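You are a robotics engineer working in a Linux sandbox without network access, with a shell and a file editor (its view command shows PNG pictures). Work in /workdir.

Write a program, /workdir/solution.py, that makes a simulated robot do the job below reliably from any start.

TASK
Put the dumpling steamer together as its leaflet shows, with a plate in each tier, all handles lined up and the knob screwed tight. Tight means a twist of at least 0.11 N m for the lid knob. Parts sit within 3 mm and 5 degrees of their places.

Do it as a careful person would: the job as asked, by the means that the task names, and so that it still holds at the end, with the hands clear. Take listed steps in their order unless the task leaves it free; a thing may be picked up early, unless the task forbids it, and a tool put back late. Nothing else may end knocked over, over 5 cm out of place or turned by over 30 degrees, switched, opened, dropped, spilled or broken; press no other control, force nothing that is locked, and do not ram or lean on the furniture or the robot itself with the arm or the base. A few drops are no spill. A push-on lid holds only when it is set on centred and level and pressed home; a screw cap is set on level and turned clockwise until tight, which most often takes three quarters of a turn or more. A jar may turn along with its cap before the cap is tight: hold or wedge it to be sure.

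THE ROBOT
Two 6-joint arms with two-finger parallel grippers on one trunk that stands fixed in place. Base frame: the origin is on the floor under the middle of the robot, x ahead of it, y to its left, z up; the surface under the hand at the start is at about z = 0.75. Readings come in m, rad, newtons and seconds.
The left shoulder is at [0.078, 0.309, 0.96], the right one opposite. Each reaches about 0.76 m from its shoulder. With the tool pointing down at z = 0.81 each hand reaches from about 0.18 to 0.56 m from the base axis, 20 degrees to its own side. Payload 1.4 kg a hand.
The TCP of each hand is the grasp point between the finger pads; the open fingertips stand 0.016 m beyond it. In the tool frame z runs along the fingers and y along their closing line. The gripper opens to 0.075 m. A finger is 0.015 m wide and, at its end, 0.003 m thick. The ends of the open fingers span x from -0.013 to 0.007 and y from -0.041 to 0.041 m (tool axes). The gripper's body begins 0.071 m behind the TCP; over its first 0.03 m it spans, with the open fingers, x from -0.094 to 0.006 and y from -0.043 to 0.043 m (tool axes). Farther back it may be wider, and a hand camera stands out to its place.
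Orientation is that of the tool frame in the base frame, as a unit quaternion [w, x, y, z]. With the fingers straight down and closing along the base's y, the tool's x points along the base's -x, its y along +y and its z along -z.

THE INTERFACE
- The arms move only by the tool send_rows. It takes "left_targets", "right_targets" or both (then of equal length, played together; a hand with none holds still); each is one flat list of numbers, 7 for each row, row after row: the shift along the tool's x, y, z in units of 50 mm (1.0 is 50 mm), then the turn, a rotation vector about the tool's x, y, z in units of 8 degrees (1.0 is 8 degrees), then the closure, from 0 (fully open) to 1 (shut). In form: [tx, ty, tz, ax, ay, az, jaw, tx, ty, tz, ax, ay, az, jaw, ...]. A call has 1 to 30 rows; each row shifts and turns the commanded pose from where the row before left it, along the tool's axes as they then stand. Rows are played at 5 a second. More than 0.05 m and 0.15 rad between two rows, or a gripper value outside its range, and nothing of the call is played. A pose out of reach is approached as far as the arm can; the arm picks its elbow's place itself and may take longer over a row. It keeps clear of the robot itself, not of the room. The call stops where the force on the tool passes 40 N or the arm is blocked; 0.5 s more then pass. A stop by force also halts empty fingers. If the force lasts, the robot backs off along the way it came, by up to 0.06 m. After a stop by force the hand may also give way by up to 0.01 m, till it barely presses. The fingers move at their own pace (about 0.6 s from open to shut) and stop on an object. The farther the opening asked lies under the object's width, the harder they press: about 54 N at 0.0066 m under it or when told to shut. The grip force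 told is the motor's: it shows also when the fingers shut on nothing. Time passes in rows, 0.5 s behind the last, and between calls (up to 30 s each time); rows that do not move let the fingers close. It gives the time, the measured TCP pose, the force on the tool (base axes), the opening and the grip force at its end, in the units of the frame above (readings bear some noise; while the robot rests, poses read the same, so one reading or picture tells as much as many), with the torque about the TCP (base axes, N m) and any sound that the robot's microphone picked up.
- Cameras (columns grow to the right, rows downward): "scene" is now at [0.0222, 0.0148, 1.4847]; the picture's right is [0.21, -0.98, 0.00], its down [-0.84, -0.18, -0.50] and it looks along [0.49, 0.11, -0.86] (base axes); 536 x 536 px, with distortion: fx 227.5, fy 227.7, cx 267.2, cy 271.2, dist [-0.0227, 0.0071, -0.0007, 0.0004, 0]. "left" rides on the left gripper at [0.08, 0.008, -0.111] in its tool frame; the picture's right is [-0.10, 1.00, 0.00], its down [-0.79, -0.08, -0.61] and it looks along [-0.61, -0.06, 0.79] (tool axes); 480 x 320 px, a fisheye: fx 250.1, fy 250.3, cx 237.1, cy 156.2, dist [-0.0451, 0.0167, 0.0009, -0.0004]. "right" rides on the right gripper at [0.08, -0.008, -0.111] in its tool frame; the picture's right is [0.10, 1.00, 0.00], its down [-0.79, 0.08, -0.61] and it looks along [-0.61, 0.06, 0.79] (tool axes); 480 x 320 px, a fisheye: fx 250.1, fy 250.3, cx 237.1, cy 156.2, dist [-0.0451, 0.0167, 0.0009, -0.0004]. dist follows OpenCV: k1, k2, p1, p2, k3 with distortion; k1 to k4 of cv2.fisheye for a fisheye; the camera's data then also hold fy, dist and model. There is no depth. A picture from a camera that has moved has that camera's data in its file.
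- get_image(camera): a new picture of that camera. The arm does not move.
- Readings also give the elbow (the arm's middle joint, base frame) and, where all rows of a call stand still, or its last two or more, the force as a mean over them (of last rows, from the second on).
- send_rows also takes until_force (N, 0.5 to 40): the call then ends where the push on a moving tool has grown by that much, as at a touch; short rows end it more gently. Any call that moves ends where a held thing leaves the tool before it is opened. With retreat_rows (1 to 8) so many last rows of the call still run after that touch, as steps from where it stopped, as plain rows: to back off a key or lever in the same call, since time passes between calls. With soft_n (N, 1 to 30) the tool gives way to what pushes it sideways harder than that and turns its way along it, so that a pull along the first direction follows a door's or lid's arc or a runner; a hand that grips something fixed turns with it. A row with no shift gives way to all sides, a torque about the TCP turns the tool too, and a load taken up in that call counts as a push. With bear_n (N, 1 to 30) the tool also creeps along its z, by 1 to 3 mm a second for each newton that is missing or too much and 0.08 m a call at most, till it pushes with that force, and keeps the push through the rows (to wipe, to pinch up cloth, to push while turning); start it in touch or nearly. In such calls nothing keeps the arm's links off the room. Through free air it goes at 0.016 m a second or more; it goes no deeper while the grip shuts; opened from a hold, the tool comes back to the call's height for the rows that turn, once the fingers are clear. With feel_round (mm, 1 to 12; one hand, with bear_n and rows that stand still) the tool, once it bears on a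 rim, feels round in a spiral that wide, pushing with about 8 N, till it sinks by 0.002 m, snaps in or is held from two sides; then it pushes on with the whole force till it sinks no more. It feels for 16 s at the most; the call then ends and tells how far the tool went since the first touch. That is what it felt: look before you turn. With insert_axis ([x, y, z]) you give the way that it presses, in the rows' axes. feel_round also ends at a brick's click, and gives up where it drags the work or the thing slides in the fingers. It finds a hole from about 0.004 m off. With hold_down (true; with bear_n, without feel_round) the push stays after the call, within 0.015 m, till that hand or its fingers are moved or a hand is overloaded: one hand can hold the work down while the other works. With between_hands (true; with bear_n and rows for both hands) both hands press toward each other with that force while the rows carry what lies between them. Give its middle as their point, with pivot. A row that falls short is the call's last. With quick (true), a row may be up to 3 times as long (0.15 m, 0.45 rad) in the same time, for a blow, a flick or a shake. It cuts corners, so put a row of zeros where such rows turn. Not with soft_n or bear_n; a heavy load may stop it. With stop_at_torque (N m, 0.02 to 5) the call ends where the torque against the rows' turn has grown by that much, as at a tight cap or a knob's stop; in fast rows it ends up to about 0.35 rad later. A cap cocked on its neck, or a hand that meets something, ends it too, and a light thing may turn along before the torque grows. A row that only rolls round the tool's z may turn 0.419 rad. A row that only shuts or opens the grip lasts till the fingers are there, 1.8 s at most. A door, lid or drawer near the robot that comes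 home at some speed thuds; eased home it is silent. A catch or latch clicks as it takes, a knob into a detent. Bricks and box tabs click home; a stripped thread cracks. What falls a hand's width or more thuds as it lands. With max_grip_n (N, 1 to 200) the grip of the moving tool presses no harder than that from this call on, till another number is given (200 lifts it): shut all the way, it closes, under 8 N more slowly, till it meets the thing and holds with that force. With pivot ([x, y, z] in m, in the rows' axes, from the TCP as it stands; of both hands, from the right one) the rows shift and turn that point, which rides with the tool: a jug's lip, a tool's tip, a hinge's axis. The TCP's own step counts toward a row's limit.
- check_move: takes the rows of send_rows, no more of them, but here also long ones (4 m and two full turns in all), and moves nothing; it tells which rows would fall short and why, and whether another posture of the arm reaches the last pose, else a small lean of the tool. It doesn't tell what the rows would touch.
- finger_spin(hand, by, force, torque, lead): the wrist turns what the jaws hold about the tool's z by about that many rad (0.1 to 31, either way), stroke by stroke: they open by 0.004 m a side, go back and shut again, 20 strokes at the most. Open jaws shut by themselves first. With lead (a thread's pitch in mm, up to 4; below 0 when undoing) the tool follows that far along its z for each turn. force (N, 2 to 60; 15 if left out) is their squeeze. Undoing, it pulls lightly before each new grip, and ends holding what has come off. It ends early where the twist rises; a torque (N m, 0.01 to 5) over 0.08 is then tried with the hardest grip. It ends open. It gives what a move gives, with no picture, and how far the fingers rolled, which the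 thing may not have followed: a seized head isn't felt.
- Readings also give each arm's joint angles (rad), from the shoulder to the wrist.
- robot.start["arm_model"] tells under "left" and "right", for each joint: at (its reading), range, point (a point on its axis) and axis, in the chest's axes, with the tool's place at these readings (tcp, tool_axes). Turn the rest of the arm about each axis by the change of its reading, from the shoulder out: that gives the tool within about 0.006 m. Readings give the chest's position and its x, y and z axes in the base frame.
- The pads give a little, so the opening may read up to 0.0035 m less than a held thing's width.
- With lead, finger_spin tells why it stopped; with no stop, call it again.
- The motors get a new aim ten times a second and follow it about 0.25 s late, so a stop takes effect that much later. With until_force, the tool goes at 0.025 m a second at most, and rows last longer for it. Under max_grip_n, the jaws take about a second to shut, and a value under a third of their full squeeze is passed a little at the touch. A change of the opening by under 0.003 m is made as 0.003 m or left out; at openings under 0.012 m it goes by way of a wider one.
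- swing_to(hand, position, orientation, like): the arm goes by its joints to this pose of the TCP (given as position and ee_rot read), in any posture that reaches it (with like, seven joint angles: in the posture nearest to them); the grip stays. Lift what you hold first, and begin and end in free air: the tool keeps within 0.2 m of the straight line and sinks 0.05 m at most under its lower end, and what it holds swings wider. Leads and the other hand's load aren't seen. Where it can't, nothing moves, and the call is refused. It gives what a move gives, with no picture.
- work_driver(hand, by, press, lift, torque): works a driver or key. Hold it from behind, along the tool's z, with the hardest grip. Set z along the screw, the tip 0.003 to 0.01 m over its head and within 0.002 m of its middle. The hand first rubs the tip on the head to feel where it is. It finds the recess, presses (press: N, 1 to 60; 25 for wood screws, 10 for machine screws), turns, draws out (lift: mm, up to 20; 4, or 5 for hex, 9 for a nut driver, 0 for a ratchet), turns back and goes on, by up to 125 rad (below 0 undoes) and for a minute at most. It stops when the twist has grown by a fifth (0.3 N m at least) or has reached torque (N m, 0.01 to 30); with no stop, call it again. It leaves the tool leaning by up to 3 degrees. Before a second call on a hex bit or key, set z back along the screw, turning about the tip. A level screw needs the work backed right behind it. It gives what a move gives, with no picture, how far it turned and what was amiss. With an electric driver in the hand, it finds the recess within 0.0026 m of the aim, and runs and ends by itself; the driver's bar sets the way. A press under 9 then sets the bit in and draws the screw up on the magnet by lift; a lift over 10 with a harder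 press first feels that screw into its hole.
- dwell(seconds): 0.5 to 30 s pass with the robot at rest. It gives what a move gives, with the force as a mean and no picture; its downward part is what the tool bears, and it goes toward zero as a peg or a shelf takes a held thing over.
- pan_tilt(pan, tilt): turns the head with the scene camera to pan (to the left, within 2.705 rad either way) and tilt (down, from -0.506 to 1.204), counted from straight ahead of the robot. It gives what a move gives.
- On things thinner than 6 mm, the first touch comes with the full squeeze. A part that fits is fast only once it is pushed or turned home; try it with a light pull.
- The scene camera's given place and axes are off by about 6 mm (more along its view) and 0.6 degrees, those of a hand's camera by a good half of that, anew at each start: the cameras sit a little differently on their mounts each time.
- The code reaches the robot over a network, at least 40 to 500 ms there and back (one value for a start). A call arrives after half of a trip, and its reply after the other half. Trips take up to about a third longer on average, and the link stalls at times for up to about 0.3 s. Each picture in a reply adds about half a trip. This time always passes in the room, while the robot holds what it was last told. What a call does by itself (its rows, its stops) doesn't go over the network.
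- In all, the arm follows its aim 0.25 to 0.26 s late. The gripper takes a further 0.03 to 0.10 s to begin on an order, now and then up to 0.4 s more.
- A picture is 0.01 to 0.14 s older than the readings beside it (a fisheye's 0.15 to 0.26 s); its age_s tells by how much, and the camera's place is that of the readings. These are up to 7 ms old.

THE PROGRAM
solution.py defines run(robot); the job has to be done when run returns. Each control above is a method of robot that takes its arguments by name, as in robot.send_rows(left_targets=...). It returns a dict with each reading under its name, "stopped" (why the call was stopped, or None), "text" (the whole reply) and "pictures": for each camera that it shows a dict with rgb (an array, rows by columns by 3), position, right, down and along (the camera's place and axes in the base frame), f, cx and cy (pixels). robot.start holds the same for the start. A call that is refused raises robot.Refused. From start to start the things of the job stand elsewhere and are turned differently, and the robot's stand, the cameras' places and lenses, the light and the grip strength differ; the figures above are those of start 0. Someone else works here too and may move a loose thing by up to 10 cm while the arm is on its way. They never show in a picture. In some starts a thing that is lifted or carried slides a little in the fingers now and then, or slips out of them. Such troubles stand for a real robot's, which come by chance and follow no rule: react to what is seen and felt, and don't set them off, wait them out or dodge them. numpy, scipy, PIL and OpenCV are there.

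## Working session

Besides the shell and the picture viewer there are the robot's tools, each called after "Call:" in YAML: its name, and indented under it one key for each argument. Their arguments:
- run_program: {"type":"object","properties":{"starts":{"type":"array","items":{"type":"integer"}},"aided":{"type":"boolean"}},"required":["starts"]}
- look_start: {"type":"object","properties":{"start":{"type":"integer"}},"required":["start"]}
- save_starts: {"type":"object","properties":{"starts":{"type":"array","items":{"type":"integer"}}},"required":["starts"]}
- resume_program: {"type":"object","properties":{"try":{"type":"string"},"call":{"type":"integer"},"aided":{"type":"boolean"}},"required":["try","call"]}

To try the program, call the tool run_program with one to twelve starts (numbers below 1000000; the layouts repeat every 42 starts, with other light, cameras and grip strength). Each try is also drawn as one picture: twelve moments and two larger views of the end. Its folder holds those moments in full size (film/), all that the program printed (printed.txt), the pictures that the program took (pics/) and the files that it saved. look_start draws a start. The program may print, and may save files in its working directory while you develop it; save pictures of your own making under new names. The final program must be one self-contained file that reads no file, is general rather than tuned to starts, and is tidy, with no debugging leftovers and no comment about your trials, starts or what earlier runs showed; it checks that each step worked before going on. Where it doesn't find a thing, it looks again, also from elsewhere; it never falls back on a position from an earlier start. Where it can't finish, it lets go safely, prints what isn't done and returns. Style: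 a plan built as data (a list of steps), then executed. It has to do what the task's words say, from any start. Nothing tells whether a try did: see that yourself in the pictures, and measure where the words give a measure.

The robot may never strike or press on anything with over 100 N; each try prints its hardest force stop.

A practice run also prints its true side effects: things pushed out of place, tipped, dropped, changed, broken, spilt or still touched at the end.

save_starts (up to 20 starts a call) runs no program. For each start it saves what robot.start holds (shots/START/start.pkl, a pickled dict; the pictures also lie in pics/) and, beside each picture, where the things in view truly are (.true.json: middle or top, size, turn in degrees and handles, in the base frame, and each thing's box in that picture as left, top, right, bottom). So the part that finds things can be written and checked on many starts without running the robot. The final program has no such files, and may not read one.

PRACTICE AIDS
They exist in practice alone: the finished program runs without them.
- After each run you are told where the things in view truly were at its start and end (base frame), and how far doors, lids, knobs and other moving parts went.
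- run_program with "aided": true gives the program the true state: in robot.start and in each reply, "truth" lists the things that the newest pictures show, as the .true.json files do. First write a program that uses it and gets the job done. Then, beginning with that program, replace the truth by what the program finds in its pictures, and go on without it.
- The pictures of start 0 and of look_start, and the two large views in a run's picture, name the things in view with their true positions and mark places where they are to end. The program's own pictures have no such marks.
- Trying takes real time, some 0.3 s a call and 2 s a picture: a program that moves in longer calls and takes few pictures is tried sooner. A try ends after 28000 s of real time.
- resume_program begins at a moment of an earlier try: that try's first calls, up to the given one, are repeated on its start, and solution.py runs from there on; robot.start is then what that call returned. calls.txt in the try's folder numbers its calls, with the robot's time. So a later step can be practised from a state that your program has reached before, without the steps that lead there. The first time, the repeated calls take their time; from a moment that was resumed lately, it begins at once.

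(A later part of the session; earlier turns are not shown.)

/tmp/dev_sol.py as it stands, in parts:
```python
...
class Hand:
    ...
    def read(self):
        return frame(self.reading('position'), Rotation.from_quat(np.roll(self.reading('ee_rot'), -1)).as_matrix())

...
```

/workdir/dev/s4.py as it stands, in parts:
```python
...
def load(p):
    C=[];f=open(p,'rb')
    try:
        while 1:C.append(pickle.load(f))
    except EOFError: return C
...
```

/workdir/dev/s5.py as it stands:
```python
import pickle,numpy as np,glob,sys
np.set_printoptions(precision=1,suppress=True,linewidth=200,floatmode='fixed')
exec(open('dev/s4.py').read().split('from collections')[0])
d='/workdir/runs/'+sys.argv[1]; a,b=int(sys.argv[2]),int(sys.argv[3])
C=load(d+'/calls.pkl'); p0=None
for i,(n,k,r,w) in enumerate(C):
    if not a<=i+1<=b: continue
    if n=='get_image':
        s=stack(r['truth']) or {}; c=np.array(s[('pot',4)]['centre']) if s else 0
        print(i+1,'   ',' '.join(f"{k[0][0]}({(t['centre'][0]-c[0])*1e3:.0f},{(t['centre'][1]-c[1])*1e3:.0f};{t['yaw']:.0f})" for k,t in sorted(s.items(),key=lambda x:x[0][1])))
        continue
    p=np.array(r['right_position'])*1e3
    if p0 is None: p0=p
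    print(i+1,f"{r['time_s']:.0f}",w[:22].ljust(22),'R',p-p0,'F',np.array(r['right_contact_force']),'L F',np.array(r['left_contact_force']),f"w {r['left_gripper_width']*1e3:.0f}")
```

Call:
run_program:
  starts: [33,35,28,22]
  aided: true

```text
start 33: the program ran to its end; ended at 1489 s after 672 calls; force stops 0; side effects: none; picture: runs/048_start33/film.png
truly, at the start (base frame, m): steamer pot middle [0.352, 0.1, 0.785], turned -89.0 degrees; steamer tier middle [0.265, 0.34, 0.784], turned -62.0 degrees; perforated plate middle [0.258, -0.095, 0.77], turned -89.0 degrees; steamer tier middle [0.435, 0.34, 0.784], turned -62.0 degrees; perforated plate middle [0.514, -0.159, 0.769], turned -154.0 degrees; steamer tier middle [0.265, 0.53, 0.784], turned -62.0 degrees; perforated plate middle [0.225, -0.35, 0.769], turned -129.0 degrees; steamer lid middle [0.435, 0.53, 0.78], turned -62.0 degrees; lid knob middle [0.453, -0.312, 0.77], turned 51.0 degrees; tier board middle [0.35, 0.435, 0.754], turned -90.0 degrees; plate board middle [0.342, -0.176, 0.754], turned -89.0 degrees
truly, at the end (base frame, m): steamer pot middle [0.352, 0.101, 0.785], turned -89.0 degrees; steamer tier middle [0.353, 0.101, 0.836], turned -88.0 degrees; steamer tier middle [0.353, 0.101, 0.92], turned -89.0 degrees; steamer tier middle [0.354, 0.101, 0.878], turned -88.0 degrees; steamer lid middle [0.351, 0.101, 0.958], turned -88.0 degrees; lid knob middle [0.351, 0.101, 0.98], turned 50.0 degrees; plate board middle [0.342, -0.176, 0.754], turned -89.0 degrees; tier board middle [0.35, 0.435, 0.754], turned -90.0 degrees
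time 1489.1 calls 672 pics 166 cpu 316

start 35: the program ran to its end; ended at 1321 s after 675 calls; force stops 0; side effects: none; picture: runs/048_start35/film.png
truly, at the start (base frame, m): steamer pot middle [0.425, 0.118, 0.785], turned -90.0 degrees; steamer tier middle [0.315, 0.34, 0.784], turned -62.0 degrees; perforated plate middle [0.338, -0.078, 0.77], turned -90.0 degrees; steamer tier middle [0.485, 0.34, 0.784], turned -62.0 degrees; perforated plate middle [0.547, -0.089, 0.77], turned 153.0 degrees; steamer tier middle [0.315, 0.53, 0.784], turned -62.0 degrees; perforated plate middle [0.324, -0.321, 0.77], turned 64.0 degrees; steamer lid middle [0.485, 0.53, 0.78], turned -62.0 degrees; lid knob middle [0.51, -0.273, 0.77], turned -55.0 degrees; tier board middle [0.4, 0.435, 0.754], turned -90.0 degrees; plate board middle [0.42, -0.16, 0.754], turned -90.0 degrees
truly, at the end (base frame, m): steamer pot middle [0.428, 0.121, 0.785], turned -91.0 degrees; steamer tier middle [0.428, 0.121, 0.92], turned -91.0 degrees; steamer tier middle [0.43, 0.121, 0.836], turned -91.0 degrees; steamer tier middle [0.43, 0.121, 0.878], turned -91.0 degrees; steamer lid middle [0.428, 0.121, 0.958], turned -91.0 degrees; lid knob middle [0.428, 0.121, 0.98], turned -59.0 degrees; plate board middle [0.42, -0.16, 0.754], turned -90.0 degrees; tier board middle [0.4, 0.435, 0.754], turned -90.0 degrees
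time 1320.7 calls 675 pics 171 cpu 333

start 28: the program ran to its end; ended at 1409 s after 719 calls; force stops 0; side effects: st lid is still touched; picture: runs/048_start28/film.png
truly, at the start (base frame, m): steamer pot middle [0.425, 0.118, 0.785], turned -90.0 degrees; steamer tier middle [0.315, 0.34, 0.784], turned -62.0 degrees; perforated plate middle [0.318, -0.093, 0.77], turned -90.0 degrees; steamer tier middle [0.485, 0.34, 0.784], turned -62.0 degrees; perforated plate middle [0.569, -0.098, 0.77], turned 36.0 degrees; steamer tier middle [0.32, 0.611, 0.784], turned -6.0 degrees; perforated plate middle [0.284, -0.319, 0.77], turned 108.0 degrees; steamer lid middle [0.51, 0.581, 0.78], turned -90.0 degrees; lid knob middle [0.278, 0.041, 0.762], turned -121.0 degrees; plate board middle [0.4, -0.175, 0.754], turned -90.0 degrees; tier board middle [0.4, 0.435, 0.754], turned -90.0 degrees
truly, at the end (base frame, m): steamer pot middle [0.427, 0.117, 0.785], turned -91.0 degrees; steamer tier middle [0.428, 0.118, 0.878], turned -91.0 degrees; perforated plate middle [0.432, 0.122, 0.925], turned -54.0 degrees; steamer tier middle [0.429, 0.117, 0.836], turned -92.0 degrees; steamer tier middle [0.433, 0.123, 0.926], turned -56.0 degrees; perforated plate middle [0.429, 0.117, 0.878], turned 100.0 degrees; steamer lid middle [0.215, 0.105, 0.808], turned -153.0 degrees; lid knob middle [0.203, 0.099, 0.79], turned -152.0 degrees; plate board middle [0.4, -0.175, 0.754], turned -90.0 degrees; tier board middle [0.4, 0.435, 0.754], turned -90.0 degrees
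first tier on the pot: the left hand stopped in row 5 (left hand): the held thing left the tool; the commanded pose is now the measured one
second tier: the left camera does not find the tier where it is expected
straighten the stack: the right camera does not find the knob where it is expected
straighten the stack: the right camera does not find the knob where it is expected
straighten the stack: the right camera does not find the knob where it is expected
straighten the stack: the right camera does not find the knob where it is expected
straighten the stack: the right camera does not find the knob where it is expected
Not done: straighten the stack; hands clear
time 1409.4 calls 719 pics 167 cpu 321

start 22: the program ran to its end; ended at 1494 s after 820 calls; force stops 0; side effects: none; picture: runs/048_start22/film.png
truly, at the start (base frame, m): steamer pot middle [0.525, 0.068, 0.785], turned -90.0 degrees; steamer tier middle [0.44, 0.31, 0.784], turned -64.0 degrees; perforated plate middle [0.401, -0.137, 0.77], turned -121.0 degrees; steamer tier middle [0.61, 0.304, 0.784], turned -64.0 degrees; perforated plate middle [0.589, -0.163, 0.77], turned -94.0 degrees; steamer tier middle [0.447, 0.5, 0.784], turned -64.0 degrees; perforated plate middle [0.405, -0.378, 0.77], turned -111.0 degrees; steamer lid middle [0.617, 0.494, 0.78], turned -64.0 degrees; lid knob middle [0.585, -0.338, 0.77], turned 89.0 degrees; plate board middle [0.502, -0.24, 0.754], turned -94.0 degrees; tier board middle [0.529, 0.402, 0.754], turned -92.0 degrees
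truly, at the end (base frame, m): steamer pot middle [0.53, 0.068, 0.785], turned -91.0 degrees; steamer tier middle [0.531, 0.068, 0.878], turned -91.0 degrees; steamer tier middle [0.529, 0.068, 0.92], turned -90.0 degrees; steamer tier middle [0.531, 0.067, 0.836], turned -92.0 degrees; steamer lid middle [0.527, 0.067, 0.958], turned -89.0 degrees; lid knob middle [0.527, 0.067, 0.98], turned 85.0 degrees; plate board middle [0.502, -0.24, 0.754], turned -94.0 degrees
lid: the left camera does not find the lid where it is expected
time 1494.1 calls 820 pics 175 cpu 270
```

```bash
cd /workdir; grep -n "STEP\|TROUBLE" runs/048_start28/trace.txt | tail -14 | cut -c1-170; awk '/STEP straighten/{f=1} f' runs/048_start28/trace.txt | grep -v "bias" | head -90 | cut -c1-210
```

```text
502: 510.0 c307 STEP plate in the third tier
648: 690.9 c414 STEP lid
692: 743.2 c441 STEP line up its handles
701: 743.2 c443 STEP knob on the stud
757: 832.5 c475 STEP screw the knob tight
948:1133.4 c590 TROUBLE the left hand stopped in row 29 (left hand): the torque grew by the amount asked; the commanded pose is now the measured one play<move<stroke
959:1142.4 c596 TROUBLE the left hand stopped in row 3 (left hand): the torque grew by the amount asked; the commanded pose is now the measured one play<move<stroke
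966:1148.8 c600 STEP straighten the stack
1090:1283.0 c664 TROUBLE the right camera does not find the knob where it is expected look<hold<align
1106:1307.4 c674 TROUBLE the right camera does not find the knob where it is expected look<hold<align
1126:1337.6 c687 TROUBLE the right camera does not find the knob where it is expected look<hold<align
1146:1366.6 c700 TROUBLE the right camera does not find the knob where it is expected look<hold<align
1166:1395.2 c713 TROUBLE the right camera does not find the knob where it is expected look<hold<align
1168:1395.2 c713 STEP hands clear
1148.8 c600 STEP straighten the stack
1149.8 c601 left jaws 75 -> 74.9 0.1
1152.3 c602 left travel<stand_by n1 to [ 244  184 1028] off [-0.8 -0.4 -1.5] 0.3 F [ 1.1 -0.7  0.7] Tz 0.04 
1154.6 c603 right travel<stand_by n1 to [ 356  -62 1030] off [ 0.4 -1.8 -0.2] 0.2 F [-0.5  0.2 -0.7] Tz 0.06 
1154.6 c604   pic125 look<inspect<line_up q 0.52 (330+129) moved 2.7 1.3 knob err [-6.1  2.6 -1.4] yaw 0.0 tilt 0.0/0 [2.2s]
1154.6 c605   pic126 look<inspect<line_up q 0.45 (304+133) moved 4.9 1.7 knob err [-6.1  2.6 -1.4] yaw 0.0 tilt 0.0/0 [2.3s]
1154.6 c605     STACK est t(1.7,0.8;-0.8) t(3.2,-0.1;-1.4) t(4.7,0.1;-6.0) l(5.0,0.3;-6.6) TRUE t(1,0;-1) t(3,0;-1) t(4,-1;-6) l(5,-1;-7) k(5,-1;-8) pot [0.426, 0.117] -90.0
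1167.8 c606 right travel<hold n1 to [421 -20 869] off [-0.9  2.7 -1.5] 0.3 F [ 0.4 -0.4  3.6] Tz -0.04 
1167.8 c607   pic127 look<hold<align q 0.60 (280+149) moved 3.7 1.1 knob err [-3.3  1.7 -1.4] yaw 0.0 tilt 0.0/0 [2.0s]
1171.3 c608 right reach<hold n1 to [425  -1 866] off [2.4 0.1 2.8] 0.4 F [ 6.4  0.3 -1.4] Tz 0.10 
1172.3 c609 right reach<hold n1 to [421  -2 862] off [-2.0 -0.9 -2.3] 0.3 F [-0.5 -1.1  1.1] Tz 0.00 
1174.7 c610 right hold<align n2 to [421  23 854] off [-1.2 -1.7  0.3] 0.3 F [-0.9 -1.9  0.7] Tz 0.04 
1174.7 c611   pic128 look<hold<align q 0.60 (175+110) moved 1.6 0.2 knob err [-3.3  1.7 -1.4] yaw 0.0 tilt 0.0/0 [0.5s]
1176.5 c612 right reach<hold n1 to [423  26 853] off [ 0.5  1.6 -0.5] 0.3 F [-1.8 -1.7  1.3] Tz -0.01 
1177.6 c613 right reach<hold n1 to [423  24 852] off [ 0.3 -1.4 -1.4] 0.3 F [ 1.6  1.6 -1.5] Tz 0.05 
1178.7 c614 right reach<hold n1 to [422  25 855] off [-0.3  0.7  2.2] 0.3 F [ 1.0  0.7 -1.3] Tz 0.01 
1178.7 c615   pic129 look<hold<align q 0.59 (172+108) moved 0.8 0.1 knob err [-3.3  1.7 -1.4] yaw 0.0 tilt 0.0/0 [0.6s]
1181.9 c616 right jaws 0 -> 35.6 35.8
1183.0 c617 right align<line_up n1 to [423  25 855] off [0.8 0.5 2.4] 0.7 F [-1.8  1.0  0.9] Tz -0.11 
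1183.0 c618   pic130 look<align<line_up q 0.54 (331+92) moved 2.7 0.7 knob err [-5.0  1.0 -1.4] yaw 0.0 tilt 0.0/0 [0.6s]
1183.0 c619   pic131 look<align<line_up q 0.53 (161+86) moved 2.8 0.8 knob err [-5.0  1.0 -1.4] yaw 0.0 tilt 0.0/0 [0.5s]
1183.0 c619     STACK est t(1.3,0.5;-0.1) t(3.1,-0.7;-1.5) t(4.2,-0.7;-6.7) l(2.5,0.7;-6.1) TRUE t(1,0;-1) t(3,0;-2) t(4,-1;-6) l(5,-1;-7) k(5,-1;-8) pot [0.426, 0.117] -90.0
1189.3 c620 right align<line_up n1 to [423  26 856] off [1.3 0.3 3.0] 0.9 F [-2.7  0.1  1.2] Tz -0.12 
1189.3 c621   pic132 look<align<line_up q 0.53 (348+93) moved 2.0 0.3 knob err [-6.2  1.7 -1.4] yaw 0.0 tilt 0.0/0 [0.7s]
1189.3 c622   pic133 look<align<line_up q 0.50 (178+84) moved 1.7 0.5 knob err [-6.2  1.7 -1.4] yaw 0.0 tilt 0.0/0 [0.6s]
1189.3 c622     STACK est t(0.8,0.3;0.1) t(2.6,-0.8;-0.8) t(3.1,-1.4;-6.8) l(0.2,0.8;-5.5) TRUE t(0,0;0) t(2,-1;-1) t(3,-1;-5) l(4,-1;-6) k(4,-1;-7) pot [0.426, 0.117] -90.0
1196.1 c623 right align<line_up n1 to [424  27 855] off [2.2 0.6 2.7] 0.9 F [-9.0 -0.9  2.4] Tz -0.32 
1196.1 c624   pic134 look<align<line_up q 0.50 (348+94) moved 2.9 0.6 knob err [-8.9  2.0 -1.4] yaw 0.0 tilt 0.0/0 [0.6s]
1196.1 c625   pic135 look<align<line_up q 0.52 (181+84) moved 2.4 0.4 knob err [-8.9  2.0 -1.4] yaw 0.0 tilt 0.0/0 [0.5s]
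1196.1 c625     STACK est t(0.6,0.5;0.3) t(3.0,-0.9;-0.6) t(3.2,-1.5;-6.7) l(-1.1,1.0;-4.9) TRUE t(1,0;0) t(2,-1;0) t(3,-1;-5) l(5,-1;-6) k(5,-1;-7) pot [0.426, 0.117] -90.0
1202.5 c626 right align<line_up n1 to [423  27 856] off [2.5 1.4 3.0] 0.7 F [ 2.9  2.4 -0.9] Tz -0.14 
1202.5 c627   pic136 look<align<line_up q 0.51 (342+94) moved 3.2 0.7 knob err [-10.1   2.0  -1.4] yaw 0.0 tilt 0.0/0 [0.7s]
1202.5 c628   pic137 look<align<line_up q 0.50 (183+86) moved 2.8 0.4 knob err [-10.1   2.0  -1.4] yaw 0.0 tilt 0.0/0 [0.6s]
1202.5 c628     STACK est t(0.5,0.5;0.2) t(2.9,-0.9;-0.6) t(3.2,-1.8;-6.9) l(-2.3,1.7;17.1) TRUE t(1,0;0) t(2,-1;0) t(3,-1;-5) l(5,-1;-6) k(5,-1;-7) pot [0.426, 0.117] -90.0
1209.2 c629 right jaws 75 -> 74.9 0.1
1211.2 c630 right unhold<align n1 to [422 -21 869] off [-1.2 -0.4 -2.8] 0.7 F [ 1.8  1.5 -1.5] Tz -0.06 
1213.5 c631 right travel<stand_by n1 to [ 356  -63 1029] off [-1.4 -1.6 -0.9] 0.3 F [-2.6 -2.5 -4.0] Tz 0.06 
1213.5 c632   pic138 look<inspect<line_up q 0.47 (386+141) moved 1.4 0.5 knob err [-9.7  3.1 -1.4] yaw 0.0 tilt 0.0/0 [2.5s]
1213.5 c633   pic139 look<inspect<line_up q 0.39 (329+136) moved 1.2 1.0 knob err [-9.7  3.1 -1.4] yaw 0.0 tilt 0.0/0 [2.3s]
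1213.5 c633     STACK est t(0.6,0.7;-0.0) t(2.1,-0.4;-0.9) t(3.1,-0.8;-5.5) l(3.6,-0.1;-5.8) TRUE t(0,0;0) t(2,-1;0) t(3,-1;-5) l(4,-1;-6) k(4,-1;-7) pot [0.426, 0.117] -90.0
1227.1 c634 right travel<hold n1 to [425 -23 914] off [1.4 0.9 1.5] 0.3 F [-0.1  0.1  1.7] Tz -0.04 
1227.1 c635   pic140 look<hold<align q 0.49 (324+144) moved 3.4 1.1 knob err [-3.8  1.4 -1.4] yaw 0.0 tilt 0.0/0 [2.0s]
1230.8 c636 right reach<hold n1 to [422  -2 905] off [-1.2  0.9 -0.2] 0.5 F [ 1.1 -0.8  3.5] Tz 0.08 
1233.2 c637 right hold<align n2 to [425  23 896] off [ 0.9 -1.0  0.7] 0.1 F [-1.8 -1.6  1.6] Tz 0.02 
1233.2 c638   pic141 look<hold<align q 0.52 (268+127) moved 2.1 0.4 knob err [-3.8  1.4 -1.4] yaw 0.0 tilt 0.0/0 [0.6s]
1235.0 c639 right reach<hold n1 to [425  24 896] off [1.0 0.8 0.0] 0.2 F [ 0.2  0.4 -0.8] Tz 0.00 
1236.0 c640 right reach<hold n1 to [423  25 896] off [-1.4  1.0  0.1] 0.3 F [ 1.3  0.5 -0.5] Tz 0.02 
1237.0 c641 right reach<hold n1 to [424  22 895] off [ 0.8 -2.0 -0.9] 0.5 F [ 3.5  1.8 -0.4] Tz 0.00 
1238.0 c642 right reach<hold n1 to [423  25 897] off [-1.1  1.5  1.7] 0.4 F [-2.3 -1.9  0.7] Tz -0.02 
1238.0 c643   pic142 look<hold<align q 0.53 (271+125) moved 0.7 0.4 knob err [-3.8  1.4 -1.4] yaw 0.0 tilt 0.0/0 [0.5s]
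1239.7 c644 right reach<hold n1 to [425  24 896] off [ 1.7 -0.1  0.4] 0.1 F [-5.2 -1.8 -0.8] Tz -0.03 
1240.7 c645 right reach<hold n1 to [423  23 894] off [-1.0 -0.5 -1.8] 0.3 F [ 2.7 -0.3 -1.0] Tz 0.00 
1241.7 c646 right reach<hold n1 to [424  23 896] off [ 0.1 -0.5  0.4] 0.2 F [-1.4 -0.4 -1.0] Tz -0.01 
1241.7 c647   pic143 look<hold<align q 0.52 (272+122) moved 1.6 0.2 knob err [-3.8  1.4 -1.4] yaw 0.0 tilt 0.0/0 [0.6s]
1244.7 c648   TEXT ['heard: thud']
1244.7 c648 right jaws 0 -> 35.9 35.6
1245.8 c649 right align<line_up n1 to [423  23 897] off [ 1.4 -1.3  1.2] 0.4 F [-3.2 -0.8  1.2] Tz -0.08 
1245.8 c650   pic144 look<align<line_up q 0.41 (365+100) moved 1.7 2.2 knob err [219.1  17.9 188.6] yaw 0.0 tilt 0.0/142 [0.6s]
1245.8 c651   pic145 look<align<line_up q 0.41 (266+94) moved 2.5 1.8 knob err [219.1  17.9 188.6] yaw 0.0 tilt 0.0/142 [0.5s]
1245.8 c651     STACK est t(1.5,0.4;-0.9) t(2.3,1.4;-2.1) t(3.5,0.5;-12.0) l(2.8,-0.9;-7.8) TRUE t(1,0;-1) t(2,2;-1) t(7,7;34) pot [0.428, 0.117] -91.0
1252.4 c652 right align<line_up n1 to [424  24 896] off [ 2.0 -0.1  1.5] 0.8 F [-2.0  0.6 -0.2] Tz -0.13 
1252.4 c653   pic146 look<align<line_up q 0.43 (356+96) moved 1.4 0.6 knob err [218.2  15.2 188.6] yaw 0.0 tilt 0.0/142 [0.6s]
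1252.4 c654   pic147 look<align<line_up q 0.42 (273+93) moved 0.5 0.5 knob err [218.2  15.2 188.6] yaw 0.0 tilt 0.0/142 [0.6s]
1252.4 c654     STACK est t(1.6,0.4;-0.9) t(1.3,1.0;-0.8) t(4.0,1.1;-9.9) l(1.0,-4.1;-4.1) TRUE t(1,0;-1) t(1,2;0) t(6,7;35) pot [0.428, 0.117] -91.0
1259.0 c655 right align<line_up n1 to [425  22 896] off [ 2.6 -0.1  1.4] 0.7 F [ 2.2  0.9 -0.2] Tz -0.18 
1259.0 c656   pic148 look<align<line_up q 0.43 (347+95) moved 1.5 0.5 knob err [217.3  12.4 188.6] yaw 0.0 tilt 0.0/142 [0.6s]
1259.0 c657   pic149 look<align<line_up q 0.46 (275+91) moved 0.9 0.3 knob err [217.3  12.4 188.6] yaw 0.0 tilt 0.0/142 [0.6s]
1259.0 c657     STACK est t(1.6,0.3;-0.7) t(0.5,0.4;-0.6) t(3.6,1.0;-10.1) l(0.3,-5.5;-4.3) TRUE t(1,0;-1) t(0,1;0) t(5,6;35) pot [0.428, 0.117] -91.0
1265.4 c658 right jaws 75 -> 74.9 0.0
1267.4 c659 right unhold<align n1 to [428 -24 914] off [0.5 1.0 0.9] 0.2 F [ 2.1  0.6 -0.4] Tz -0.02 
1269.7 c660 right travel<stand_by n1 to [ 361  -62 1030] off [-1.3  0.7  0.4] 0.5 F [ 0.2  0.0 -2.0] Tz 0.03 
1269.7 c661   pic150 look<inspect<line_up q 0.38 (366+127) moved 1.8 0.4 knob err [218.9  12.0 188.6] yaw 0.0 tilt 0.0/142 [2.4s]
1269.7 c662   pic151 look<inspect<line_up q 0.37 (316+134) moved 2.8 2.2 knob err [218.9  12.0 188.6] yaw 0.0 tilt 0.0/142 [2.3s]
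1269.7 c662     LEAN 5 2.4
1269.7 c662     STACK est t(1.4,0.1;-0.6) t(0.6,0.9;-0.3) t(3.4,1.7;17.9) l(1.3,-6.4;-18.8) TRUE t(2,0;-1) t(1,1;0) t(6,6;35) pot [0.427, 0.117] -91.0
1283.0 c663 right travel<hold n1 to [385 -24 972] off [ 1.2 -0.7 -0.9] 0.4 F [0.0 0.6 1.1] Tz -0.04 
1283.0 c664   pic152 look<hold<align q 0.22 (200+117) moved 6.6 0.8 knob err [219.9  11.1 188.6] yaw 0.0 tilt 0.0/142 [2.0s]
1283.0 c664 TROUBLE the right camera does not find the knob where it is expected look<hold<align
1286.1 c665 left jaws 75 -> 74.9 0.0
1287.7 c666 left recover<attempt n1 to [ 211  175 1059] off [ 0.8 -0.6  0.8] 0.3 F [ 1.1  0.9 -1.4] Tz -0.06 
1288.5 c667 right jaws 75 -> 74.9 0.1
1290.3 c668 right recover<attempt n1 to [373 -61 986] off [-1.2 -0.7  1.3] 0.3 F [1.7 1.5 0.1] Tz -0.04 
1292.4 c669 right travel<stand_by n1 to [ 364  -63 1028] off [-0.3  0.2 -2.2] 0.3 F [-7.5 -4.1 -6.0] Tz -0.05 
1293.6 c670 left travel<stand_by n1 to [ 241  175 1029] off [-0.4 -1.5 -0.7] 0.2 F [-2.1 -3.0  1.1] Tz 0.02 
1293.6 c671   pic153 look<inspect<line_up q 0.40 (362+116) moved 1.6 0.3 knob err [219.9  11.1 188.6] yaw 0.0 tilt 0.0/142 [2.4s]
1293.6 c672   pic154 look<inspect<line_up q 0.40 (315+134) moved 1.2 0.3 knob err [219.9  11.1 188.6] yaw 0.0 tilt 0.0/142 [2.3s]
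1293.6 c672     STACK est t(2.0,0.3;-0.7) t(1.5,0.9;-0.4) t(3.5,2.3;29.2) l(1.3,-9.3;-12.6) TRUE t(2,0;-1) t(1,1;0) t(6,6;35) pot [0.427, 0.117] -91.0
1307.4 c673 right travel<hold n1 to [397 -28 973] off [-0.3  1.4  1.0] 0.1 F [0.3 1.5 1.5] Tz -0.05 
1307.4 c674   pic155 look<hold<align q 0.24 (190+118) moved 2.5 0.6 knob err [219.9   8.2 188.6] yaw 0.0 tilt 0.0/142 [2.2s]
1307.4 c674 TROUBLE the right camera does not find the knob where it is expected look<hold<align
```

```bash
cd /workdir; for s in 33 35 28 22; do echo == $s; f=runs/048_start$s/trace.txt; awk '/STEP lid/{f=1} f' $f | grep "STEP\|STACK est" | awk '/STEP/{print $3,$4,$5; n=0; next} {n++; if (n==1) print}' | cut -c1-170; a=$(grep "STEP screw" $f | awk '{print substr($2,2)}'); b=$(grep "STEP straighten" $f | awk '{print substr($2,2)}'); python dev/s5.py 048_start$s $a $b | grep "p(0" | awk 'NR%2==0' | cut -c1-100; done; grep -h "SEEN" runs/048*/trace.txt | awk '{print $5,$7}' | tr '\n' ';'
```

```text
== 33
STEP lid 
STEP line up
 797.4 c414     STACK est t(-0.2,-0.1;0.3) t(0.4,0.4;0.6) t(0.6,0.1;0.1) l(1.8,-0.3;0.8) TRUE t(-1,0;1) t(-1,0;1) t(-1,0;1) l(1,-1;1) pot [0.352, 0.101] -89.0
STEP knob on
STEP screw the
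 893.9 c451     STACK est t(-0.1,-0.1;0.4) t(0.6,0.4;0.5) t(0.9,0.3;0.3) l(3.2,1.1;0.2) TRUE t(-1,0;1) t(-1,0;1) t(-1,0;1) l(1,0;1) k(1,0;-41) pot [0.352, 0.101] -89.0
STEP straighten the
1227.3 c572     STACK est t(0.3,0.1;-0.3) t(3.1,0.5;-1.8) t(3.7,0.7;-6.6) l(5.5,1.2;-7.6) TRUE t(0,0;0) t(2,0;-1) t(4,0;-6) l(5,0;-7) k(5,0;-49) pot [0.352, 0.101] -89.0
STEP hands clear
450     p(0,0;-89) t(-1,0;-88) t(-1,0;-88) t(-1,0;-88) l(1,0;-88)
453     p(0,0;-89) t(-1,0;-88) t(-1,0;-88) t(-1,0;-88) l(1,0;-88)
459     p(0,0;-89) t(-1,0;-88) t(-1,0;-88) t(-1,0;-88) l(1,0;-88)
466     p(0,0;-89) t(-1,0;-88) t(-1,0;-88) t(-1,0;-88) l(1,1;-89)
470     p(0,0;-89) t(-1,0;-88) t(-1,0;-88) t(-1,0;-88) l(1,1;-89)
479     p(0,0;-89) t(-1,0;-88) t(-1,0;-88) t(-1,0;-88) l(1,1;-90)
492     p(0,0;-89) t(-1,-1;-88) t(-1,0;-88) t(0,-1;-88) l(2,0;-91)
506     p(0,0;-89) t(-1,-1;-88) t(-1,0;-88) t(1,-2;-88) l(2,-1;-91)
516     p(0,0;-89) t(-1,-1;-88) t(-1,0;-88) t(1,-1;-88) l(1,-1;-90)
529     p(0,0;-89) t(-1,-1;-88) t(-1,0;-88) t(1,-1;-88) l(2,-1;-91)
542     p(0,0;-89) t(-1,-1;-88) t(-1,0;-88) t(1,-1;-89) l(2,-1;-91)
554     p(0,0;-89) t(-1,-1;-88) t(0,-1;-88) t(1,-2;-89) l(2,-1;-91)
== 35
STEP lid 
STEP line up
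 677.5 c407     STACK est t(1.0,-0.7;0.1) t(1.0,0.8;-0.0) t(1.2,1.1;-0.2) l(1.9,1.5;0.1) TRUE t(1,-1;0) t(0,0;0) t(0,0;0) l(2,0;-1) pot [0.427, 0.121] -90.0
STEP knob on
STEP screw the
 762.0 c445     STACK est t(0.8,-0.7;0.1) t(0.7,0.6;0.4) t(1.1,0.8;-0.0) l(2.5,1.7;0.1) TRUE t(1,-1;0) t(0,0;0) t(0,0;0) l(2,0;0) k(2,0;31) pot [0.427, 0.121] -90.0
STEP straighten the
1072.7 c570     STACK est t(2.0,-0.1;-1.2) t(3.6,0.2;-2.6) t(4.7,0.7;-10.0) l(5.6,0.1;-10.4) TRUE t(1,-1;-1) t(3,0;-2) t(4,0;-10) l(5,0;-10) k(5,0;22) pot [0.428, 0.122] 
STEP hands clear
444     p(0,0;-90) t(1,-1;-90) t(0,0;-90) t(0,0;-90) l(2,0;-90)
447     p(0,0;-90) t(1,-1;-90) t(0,0;-90) t(0,0;-90) l(2,0;-90)
453     p(0,0;-90) t(1,-1;-90) t(0,0;-90) t(0,0;-90) l(2,0;-90)
460     p(0,0;-90) t(1,-1;-90) t(0,0;-90) t(0,-1;-90) l(1,0;-91)
464     p(0,0;-90) t(1,-1;-90) t(0,0;-90) t(0,-1;-90) l(1,0;-91)
473     p(0,0;-90) t(1,-1;-90) t(0,0;-90) t(0,-1;-90) l(2,-1;-93)
485     p(0,0;-90) t(1,-1;-90) t(0,0;-90) t(1,-1;-91) l(2,-2;-93)
499     p(0,0;-90) t(1,-1;-90) t(0,0;-90) t(1,-1;-91) l(3,-2;-94)
511     p(0,0;-90) t(1,-2;-90) t(0,0;-90) t(1,-1;-91) l(2,-2;-93)
523     p(0,0;-90) t(1,-2;-90) t(0,0;-90) t(1,-1;-91) l(3,-2;-94)
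536     p(0,0;-90) t(1,-2;-90) t(1,-1;-90) t(2,-2;-92) l(3,-4;-94)
550     p(0,0;-90) t(1,-2;-90) t(1,-1;-91) t(2,-3;-92) l(4,-4;-95)
== 28
STEP lid 
STEP line up
 743.2 c443     STACK est t(1.1,1.0;-0.4) t(1.5,1.2;-0.1) t(0.8,0.4;-0.3) l(1.5,0.1;-0.0) TRUE t(1,1;0) t(1,2;0) t(-1,1;1) l(1,0;0) pot [0.426, 0.117] -90.0
STEP knob on
STEP screw the
 839.8 c480     STACK est t(1.3,1.6;-0.5) t(2.0,1.8;-0.3) t(0.5,1.0;-0.1) l(2.3,1.2;-0.0) TRUE t(1,1;0) t(1,2;0) t(-1,1;1) l(1,0;0) k(1,0;-1) pot [0.426, 0.117] -90.0
STEP straighten the
1154.6 c605     STACK est t(1.7,0.8;-0.8) t(3.2,-0.1;-1.4) t(4.7,0.1;-6.0) l(5.0,0.3;-6.6) TRUE t(1,0;-1) t(3,0;-1) t(4,-1;-6) l(5,-1;-7) k(5,-1;-8) pot [0.426, 0.117] -9
STEP hands clear
479     p(0,0;-90) t(1,1;-90) t(1,2;-90) t(-1,1;-89) l(1,0;-90)
482     p(0,0;-90) t(1,1;-90) t(1,2;-90) t(-1,1;-89) l(1,0;-90)
488     p(0,0;-90) t(1,1;-90) t(1,2;-90) t(-1,1;-89) l(1,0;-90)
495     p(0,0;-90) t(1,1;-90) t(1,2;-90) t(0,1;-89) l(1,0;-90)
499     p(0,0;-90) t(1,1;-90) t(1,2;-90) t(0,1;-89) l(1,0;-90)
507     p(0,0;-90) t(1,1;-90) t(1,2;-90) t(0,1;-89) l(1,0;-91)
520     p(0,0;-90) t(1,1;-90) t(1,2;-90) t(0,0;-89) l(2,0;-92)
533     p(0,0;-90) t(1,1;-90) t(1,2;-90) t(1,0;-90) l(2,-1;-92)
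546     p(0,0;-90) t(1,1;-90) t(1,1;-90) t(1,-1;-90) l(3,-1;-93)
560     p(0,0;-90) t(1,1;-90) t(1,1;-90) t(2,-1;-90) l(3,-2;-93)
573     p(0,0;-90) t(1,1;-90) t(1,1;-90) t(2,-1;-91) l(3,-2;-93)
586     p(0,0;-90) t(1,1;-90) t(2,0;-91) t(3,-1;-92) l(3,-2;-93)
== 22
STEP lid 
STEP line up
 742.9 c437     STACK est t(0.3,-1.1;-0.1) t(0.5,-1.1;0.4) t(0.4,-0.2;-0.1) l(0.8,0.5;1.0) TRUE t(0,-2;0) t(0,-2;1) t(-1,-1;1) l(1,-1;1) pot [0.529, 0.069] -90.0
STEP knob on
STEP screw the
 836.3 c480     STACK est t(0.1,-1.0;-0.0) t(0.5,-1.3;0.4) t(-0.1,-0.3;0.0) l(1.2,0.4;1.0) TRUE t(0,-2;0) t(0,-2;1) t(-1,-1;1) l(1,-1;1) k(1,-1;-5) pot [0.529, 0.069] -90
STEP straighten the
1361.2 c767     STACK est t(1.2,-0.2;-1.2) t(3.2,-0.9;-3.1) t(4.0,-0.2;-6.3) l(5.3,-0.7;-7.5) TRUE t(1,-1;-1) t(3,-1;-3) t(4,-1;-7) l(6,-2;-8) k(6,-2;-14) pot [0.53, 0.06
STEP hands clear
479     p(0,0;-90) t(0,-2;-90) t(0,-2;-89) t(-1,-1;-89) l(1,-1;-89)
482     p(0,0;-90) t(0,-2;-90) t(0,-2;-89) t(-1,-1;-89) l(1,-1;-89)
488     p(0,0;-90) t(0,-2;-90) t(0,-2;-89) t(-1,-1;-89) l(1,-1;-89)
495     p(0,0;-90) t(0,-2;-90) t(0,-2;-89) t(-1,-1;-89) l(0,-1;-90)
499     p(0,0;-90) t(0,-2;-90) t(0,-2;-89) t(-1,-1;-89) l(0,-1;-90)
503     p(0,0;-90) t(0,-2;-90) t(0,-2;-89) t(-1,-1;-89) l(0,-1;-90)
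516     p(0,0;-90) t(0,-2;-90) t(0,-2;-89) t(0,-3;-90) l(1,-4;-92)
530     p(0,0;-90) t(0,-2;-90) t(0,-2;-89) t(1,-4;-90) l(1,-5;-92)
542     p(0,0;-90) t(0,-2;-90) t(0,-2;-89) t(1,-4;-90) l(1,-6;-92)
556     p(0,0;-90) t(0,-2;-90) t(0,-3;-89) t(1,-4;-91) l(2,-6;-93)
570     p(0,0;-90) t(0,-2;-90) t(1,-4;-89) t(1,-5;-91) l(2,-7;-93)
582     p(0,0;-90) t(0,-1;-90) t(0,-3;-89) t(1,-5;-90) l(0,-6;-91)
595     p(0,0;-90) t(0,-1;-90) t(0,-3;-89) t(1,-5;-90) l(1,-7;-92)
608     p(0,0;-90) t(0,-1;-90) t(0,-3;-89) t(1,-5;-90) l(1,-7;-92)
621     p(0,0;-90) t(0,-1;-90) t(0,-3;-89) t(1,-5;-90) l(1,-7;-92)
633     p(0,0;-90) t(0,-1;-90) t(0,-3;-89) t(1,-5;-90) l(2,-6;-92)
645     p(0,0;-90) t(0,-2;-90) t(1,-4;-90) t(1,-5;-91) l(0,-7;-91)
658     p(0,0;-90) t(0,-2;-90) t(1,-4;-90) t(1,-6;-91) l(1,-7;-92)
670     p(0,0;-90) t(0,-2;-90) t(1,-4;-90) t(1,-6;-91) l(1,-7;-92)
682     p(0,0;-90) t(0,-2;-90) t(1,-4;-90) t(1,-6;-91) l(2,-7;-92)
695     p(0,0;-90) t(0,-2;-90) t(1,-4;-90) t(1,-6;-91) l(1,-7;-92)
707     p(0,0;-90) t(0,-1;-90) t(0,-3;-90) t(1,-5;-91) l(1,-6;-91)
721     p(0,0;-90) t(0,-1;-90) t(0,-3;-90) t(1,-5;-91) l(1,-7;-92)
733     p(0,0;-90) t(0,-1;-90) t(1,-3;-90) t(1,-5;-91) l(0,-5;-91)
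747     p(0,0;-90) l(1,-1;-96) t(1,-1;-91) t(3,-1;-92) t(4,-2;-94) l(5,-2;-95)
0.61 38/55;0.70 30/35;0.55 35/56;0.65 28/37;0.60 45/55;0.72 33/38;0.44 32/57;0.63 45/56;0.68 29/36;0.61 42/56;0.63 24/36;0.59 42/55;0.71 29/32;0.44 29/50;0.61 41/55;0.68 29/34;0.58 44/57;0.65 29/36;0.56 45/56;0.73 28/32;0.38 23/50;0.62 47/56;0.67 28/35;0.59 42/56;0.65 25/36;0.58 41/55;0.72 28/34;0.39 28/60;
```

```bash
cd /workdir; cat > dev/s9.py <<'EOF'
import pickle,numpy as np,glob,sys
from collections import Counter
np.set_printoptions(precision=0,suppress=True,linewidth=200)
exec(open('dev/s4.py').read().split('def stack')[0])
N={'steamer tier':'t','steamer lid':'l','perforated plate':'p','steamer pot':'P'}
T=Counter();E=Counter()
for d in sorted(sum([glob.glob(f'/workdir/runs/{r}*') for r in sys.argv[1:]],[])):
    if d.endswith(('047_start35','045_start28','046_start28')): continue
    try: C=load(d+'/calls.pkl')
    except Exception: continue
    prev=None;pt=None;ev=0
    for i,(n,k,r,w) in enumerate(C):
        if 'truth' not in r or 'right_gripper_width' not in r: continue
        tr=[t for t in r['truth'] if t['name'] in N]; pot=[t for t in tr if t['name']=='steamer pot']
        if not pot: prev=None; continue
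        c=np.array(pot[0]['centre'])
        if prev:
            seated=[t for t in prev if np.hypot(*(t['centre']-c)[:2])<.012 and t['tilt']<=1 and min(abs(t['centre'][2]-z) for z in {'t':(.836,.878,.92),'l':(.958,),'p':(.836,.878,.92),'P':(.785,)}[N[t['name']]])<.0015]
            lid=any(t['name']=='steamer lid' for t in seated)
            R=r['right_grip_force']>8 and abs(r['right_gripper_width']-.0355)<.003; L=r['left_grip_force']>8 and abs(r['left_gripper_width']-.031)<.002
            ph=('lid ' if lid else 'open ')+('Rclamp' if R else '')+('Lknob' if L and lid else '')+('centre' if 'centre' in w or 'creep' in w else '')
            T[ph]+=r['time_s']-pt; out=[]
            for t in seated:
                m=[u for u in tr if u['name']==t['name']]
                if not m: continue
                u=min(m,key=lambda u:np.linalg.norm(np.array(u['centre'])-t['centre'])); dp=(np.array(u['centre'])-t['centre'])*1e3; dy=(u['yaw']-t['yaw']+90)%180-90
                if np.linalg.norm(dp)>30 and t['name']!='steamer lid': continue
                mv='align' in w or 'creep' in w or 'centre' in w or 'stroke' in w and 'move' in w or 'fit_in' in w or 'release' in w or 'jaws' in w
                if abs(dp[2])>(1.5 if t['name']!='perforated plate' else 4) or (abs(dy)>=3 and not mv) or (abs(dy)>=8 and 'align' not in w and 'jaws<hold' not in w): out.append(f"{N[t['name']]}{t['centre'][2]*1e3:.0f} {dy:.0f}° {dp}")
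            if out and ev<6: print(d.split('/')[-1],i+1,f'[{ph}]',w[:34],'; '.join(out)[:110]); E[ph]+=1; ev+=1
        prev=tr;pt=r['time_s']
print({k:(round(v),E[k]) for k,v in T.items()})
EOF
python dev/s9.py 03 04 2>&1 | tail -70 | cut -c1-200
```

```text
036_start15 18 [lid Lknobcentre] play<move<centre<straighten l958 1° [-13.   3.   4.]
036_start15 34 [lid Lknobcentre] play<move<centre<straighten l958 0° [-2.  4.  2.]
036_start15 52 [lid Lknobcentre] play<move<centre<straighten l958 0° [6. 0. 2.]
037_start18 523 [lid RclampLknob] play<move<stroke<screw_knob l958 0° [0. 0. 2.]
037_start18 599 [lid Lknobcentre] play<move<centre<straighten l959 1° [-9.  2.  2.]
037_start18 619 [lid Lknobcentre] play<move<centre<straighten l958 -1° [1. 4. 2.]
037_start18 641 [lid Lknobcentre] play<move<centre<straighten l958 -1° [ 5. -1.  2.]
037_start18 663 [lid Lknobcentre] play<move<centre<straighten l958 -1° [0. 5. 2.]
037_start22 152 [open ] play<move<fit_in<add t879 0° [-1.  0.  2.]
037_start22 171 [open ] play<move<pick<fetch t879 1° [-5.  1. 28.]
037_start22 181 [open ] play<move<fit_in<add t879 0° [0. 0. 3.]
037_start22 200 [open ] play<move<pick<fetch t878 0° [-5.  1. 29.]
037_start22 231 [open ] play<move<pick<fetch t879 0° [-5.  3. 27.]
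037_start22 259 [open ] play<move<pick<fetch t879 0° [-5.  3. 27.]
037_start32 167 [open ] play<move<fit_in<add t879 0° [0. 0. 3.]
037_start36 685 [lid RclampLknob] play<move<stroke<screw_knob l958 2° [-1.  0.  3.]
037_start36 747 [lid Lknobcentre] play<move<centre<straighten l958 0° [3. 0. 2.]
037_start36 769 [lid Lknobcentre] play<move<centre<straighten l958 -1° [1. 5. 2.]
037_start36 789 [lid Lknobcentre] play<move<centre<straighten l958 0° [ 6. -1.  2.]
037_start36 811 [lid Lknobcentre] play<move<centre<straighten l958 -1° [0. 3. 3.]
037_start7 564 [lid Rclamp] play<move<screw_knob<attempt t878 5° [1. 1. 0.]
037_start7 607 [lid Rclamp] play<move<line_up<straighten t836 12° [-1.  1.  0.]; t878 12° [-1.  0.  0.]; t920 12° [-1.  0.  0.]; l958 11° [0. 0. 0.]
037_start7 625 [lid Rclamp] play<move<line_up<straighten t836 -11° [-1. -2.  0.]; t878 -11° [-1. -2.  0.]; t920 -10° [-1. -2.  0.]; l958 -11° [-1. -2.  0.]
037_start7 644 [lid Lknobcentre] play<move<centre<straighten l958 2° [-9.  2.  2.]
037_start7 695 [lid Lknobcentre] play<move<centre<straighten l958 -1° [0. 6. 2.]
039_start22 145 [open ] play<move<fit_in<add t879 0° [0. 0. 2.]
039_start22 398 [lid ] play<move<fit_in<add l958 0° [0. 1. 2.]
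039_start22 558 [lid Rclamp] play<move<screw_knob<attempt P785 3° [-3. -2.  0.]; t920 0° [1. 0. 3.]; l958 0° [1. 2. 3.]
039_start22 741 [lid Lknobcentre] play<move<centre<straighten l958 0° [2. 0. 2.]
039_start22 772 [lid Rclamp] play<move<line_up<straighten l958 -3° [ 2. -1.  0.]
039_start22 787 [open Rclamp] play<move<line_up<straighten t878 14° [-8. -3.  0.]; t920 14° [-7. -3.  0.]; t836 15° [-8. -5.  0.]
039_start29 271 [open ] play<move<fit_in<add t921 0° [1. 1. 2.]
039_start29 704 [lid Rclamp] play<move<travel<park t878 -3° [ 0. -1.  0.]
039_start29 723 [lid Lknobcentre] play<move<centre<straighten l958 -1° [ 5. -1.  2.]
039_start29 745 [lid Lknobcentre] play<move<centre<straighten l958 -1° [1. 4. 2.]
039_start29 766 [lid Lknobcentre] play<move<centre<straighten l958 0° [3. 0. 2.]
039_start29 786 [lid Lknobcentre] play<move<centre<straighten l958 -1° [0. 4. 2.]
039_start32 478 [lid Rclamp] play<move<line_up<attempt p878 -3° [0. 1. 0.]; t878 -3° [0. 0. 0.]; p920 -3° [0. 0. 0.]
039_start32 631 [lid Rclamp] play<move<screw_knob<attempt t878 -3° [ 0. -3.  0.]
039_start32 664 [lid Lknobcentre] play<move<centre<straighten l958 0° [ 3. -1.  2.]
039_start32 683 [lid Lknobcentre] play<move<centre<straighten l958 -1° [1. 4. 2.]
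039_start32 704 [lid Lknobcentre] play<move<centre<straighten l958 -1° [ 6. -2.  2.]
039_start32 725 [lid Lknobcentre] play<move<centre<straighten l958 0° [0. 5. 2.]
039_start38 625 [lid Lknobcentre] play<move<centre<straighten l958 -1° [-2.  6.  2.]
039_start38 643 [lid Lknobcentre] play<move<centre<straighten l958 0° [ 5. -2.  2.]
039_start38 663 [lid Lknobcentre] play<move<centre<straighten l958 -2° [0. 5. 2.]
041_start1 267 [open ] play<move<fit_in<add t920 1° [0. 2. 2.]
041_start3 146 [open ] play<move<fit_in<add t879 0° [ 0. -1.  2.]
041_start3 566 [lid Rclamp] play<move<screw_knob<attempt t878 -3° [1. 1. 0.]
041_start31 116 [open centre] play<move<centre<fit_in p837 1° [-3. -8.  7.]
041_start31 565 [lid Rclamp] play<move<screw_knob<attempt t878 -3° [-1.  0.  0.]
041_start37 147 [open ] play<move<fit_in<add t879 0° [ 1. -1.  2.]
041_start37 508 [lid Rclamp] play<move<screw_knob<attempt t878 5° [0. 2. 0.]
042_start0 43 [open ] play<move<fit_in<add t836 1° [ 1. -1.  3.]
042_start4 144 [open ] play<move<fit_in<add t878 0° [0. 0. 3.]
043_start17 157 [open ] play<move<fit_in<add t879 0° [0. 0. 3.]
043_start17 418 [lid ] play<move<fit_in<add l959 0° [-1.  0.  2.]
043_start17 592 [lid Rclamp] play<move<align<line_up l958 2° [-4. -3.  4.]
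043_start19 128 [open centre] play<move<creep<centre p837 0° [2. 3. 7.]
043_start27 543 [lid Rclamp] play<move<screw_knob<attempt t878 -3° [ 2. -2.  0.]
043_start28 509 [lid Rclamp] play<move<screw_knob<attempt t920 -2° [14.  3.  9.]; l958 -6° [ 8.  3. 19.]
043_start30 145 [open ] play<move<fit_in<add t878 0° [0. 1. 2.]
043_start30 517 [lid Rclamp] play<move<screw_knob<attempt t878 3° [ 0. -2.  0.]
043_start33 258 [open ] play<move<fit_in<add t920 0° [0. 0. 2.]
043_start35 278 [open ] play<move<fit_in<add t921 0° [-1.  1.  3.]
043_start35 579 [lid Rclamp] play<set_jaws<stroke<screw_knob t878 0° [1. 3. 4.]; t920 0° [-1.  0.  6.]; l958 1° [-3. -1.  7.]
048_start22 807 [lid Rclamp] play<move<align<line_up l958 3° [-5.  0.  2.]
048_start28 133 [open centre] play<move<creep<centre p836 0° [2. 2. 5.]
048_start28 648 [lid Rclamp] play<set_jaws<hold<align t920 38° [6. 8. 6.]; l958 -57° [-213.  -10. -150.]
{'lid ': (10935, 4), 'lid Lknob': (1380, 3), 'open ': (22430, 25), 'open centre': (11350, 3), 'lid Rclamp': (7383, 23), 'lid RclampLknob': (4961, 2), 'lid Lknobcentre': (1233, 36), 'open Rclamp': (381
```

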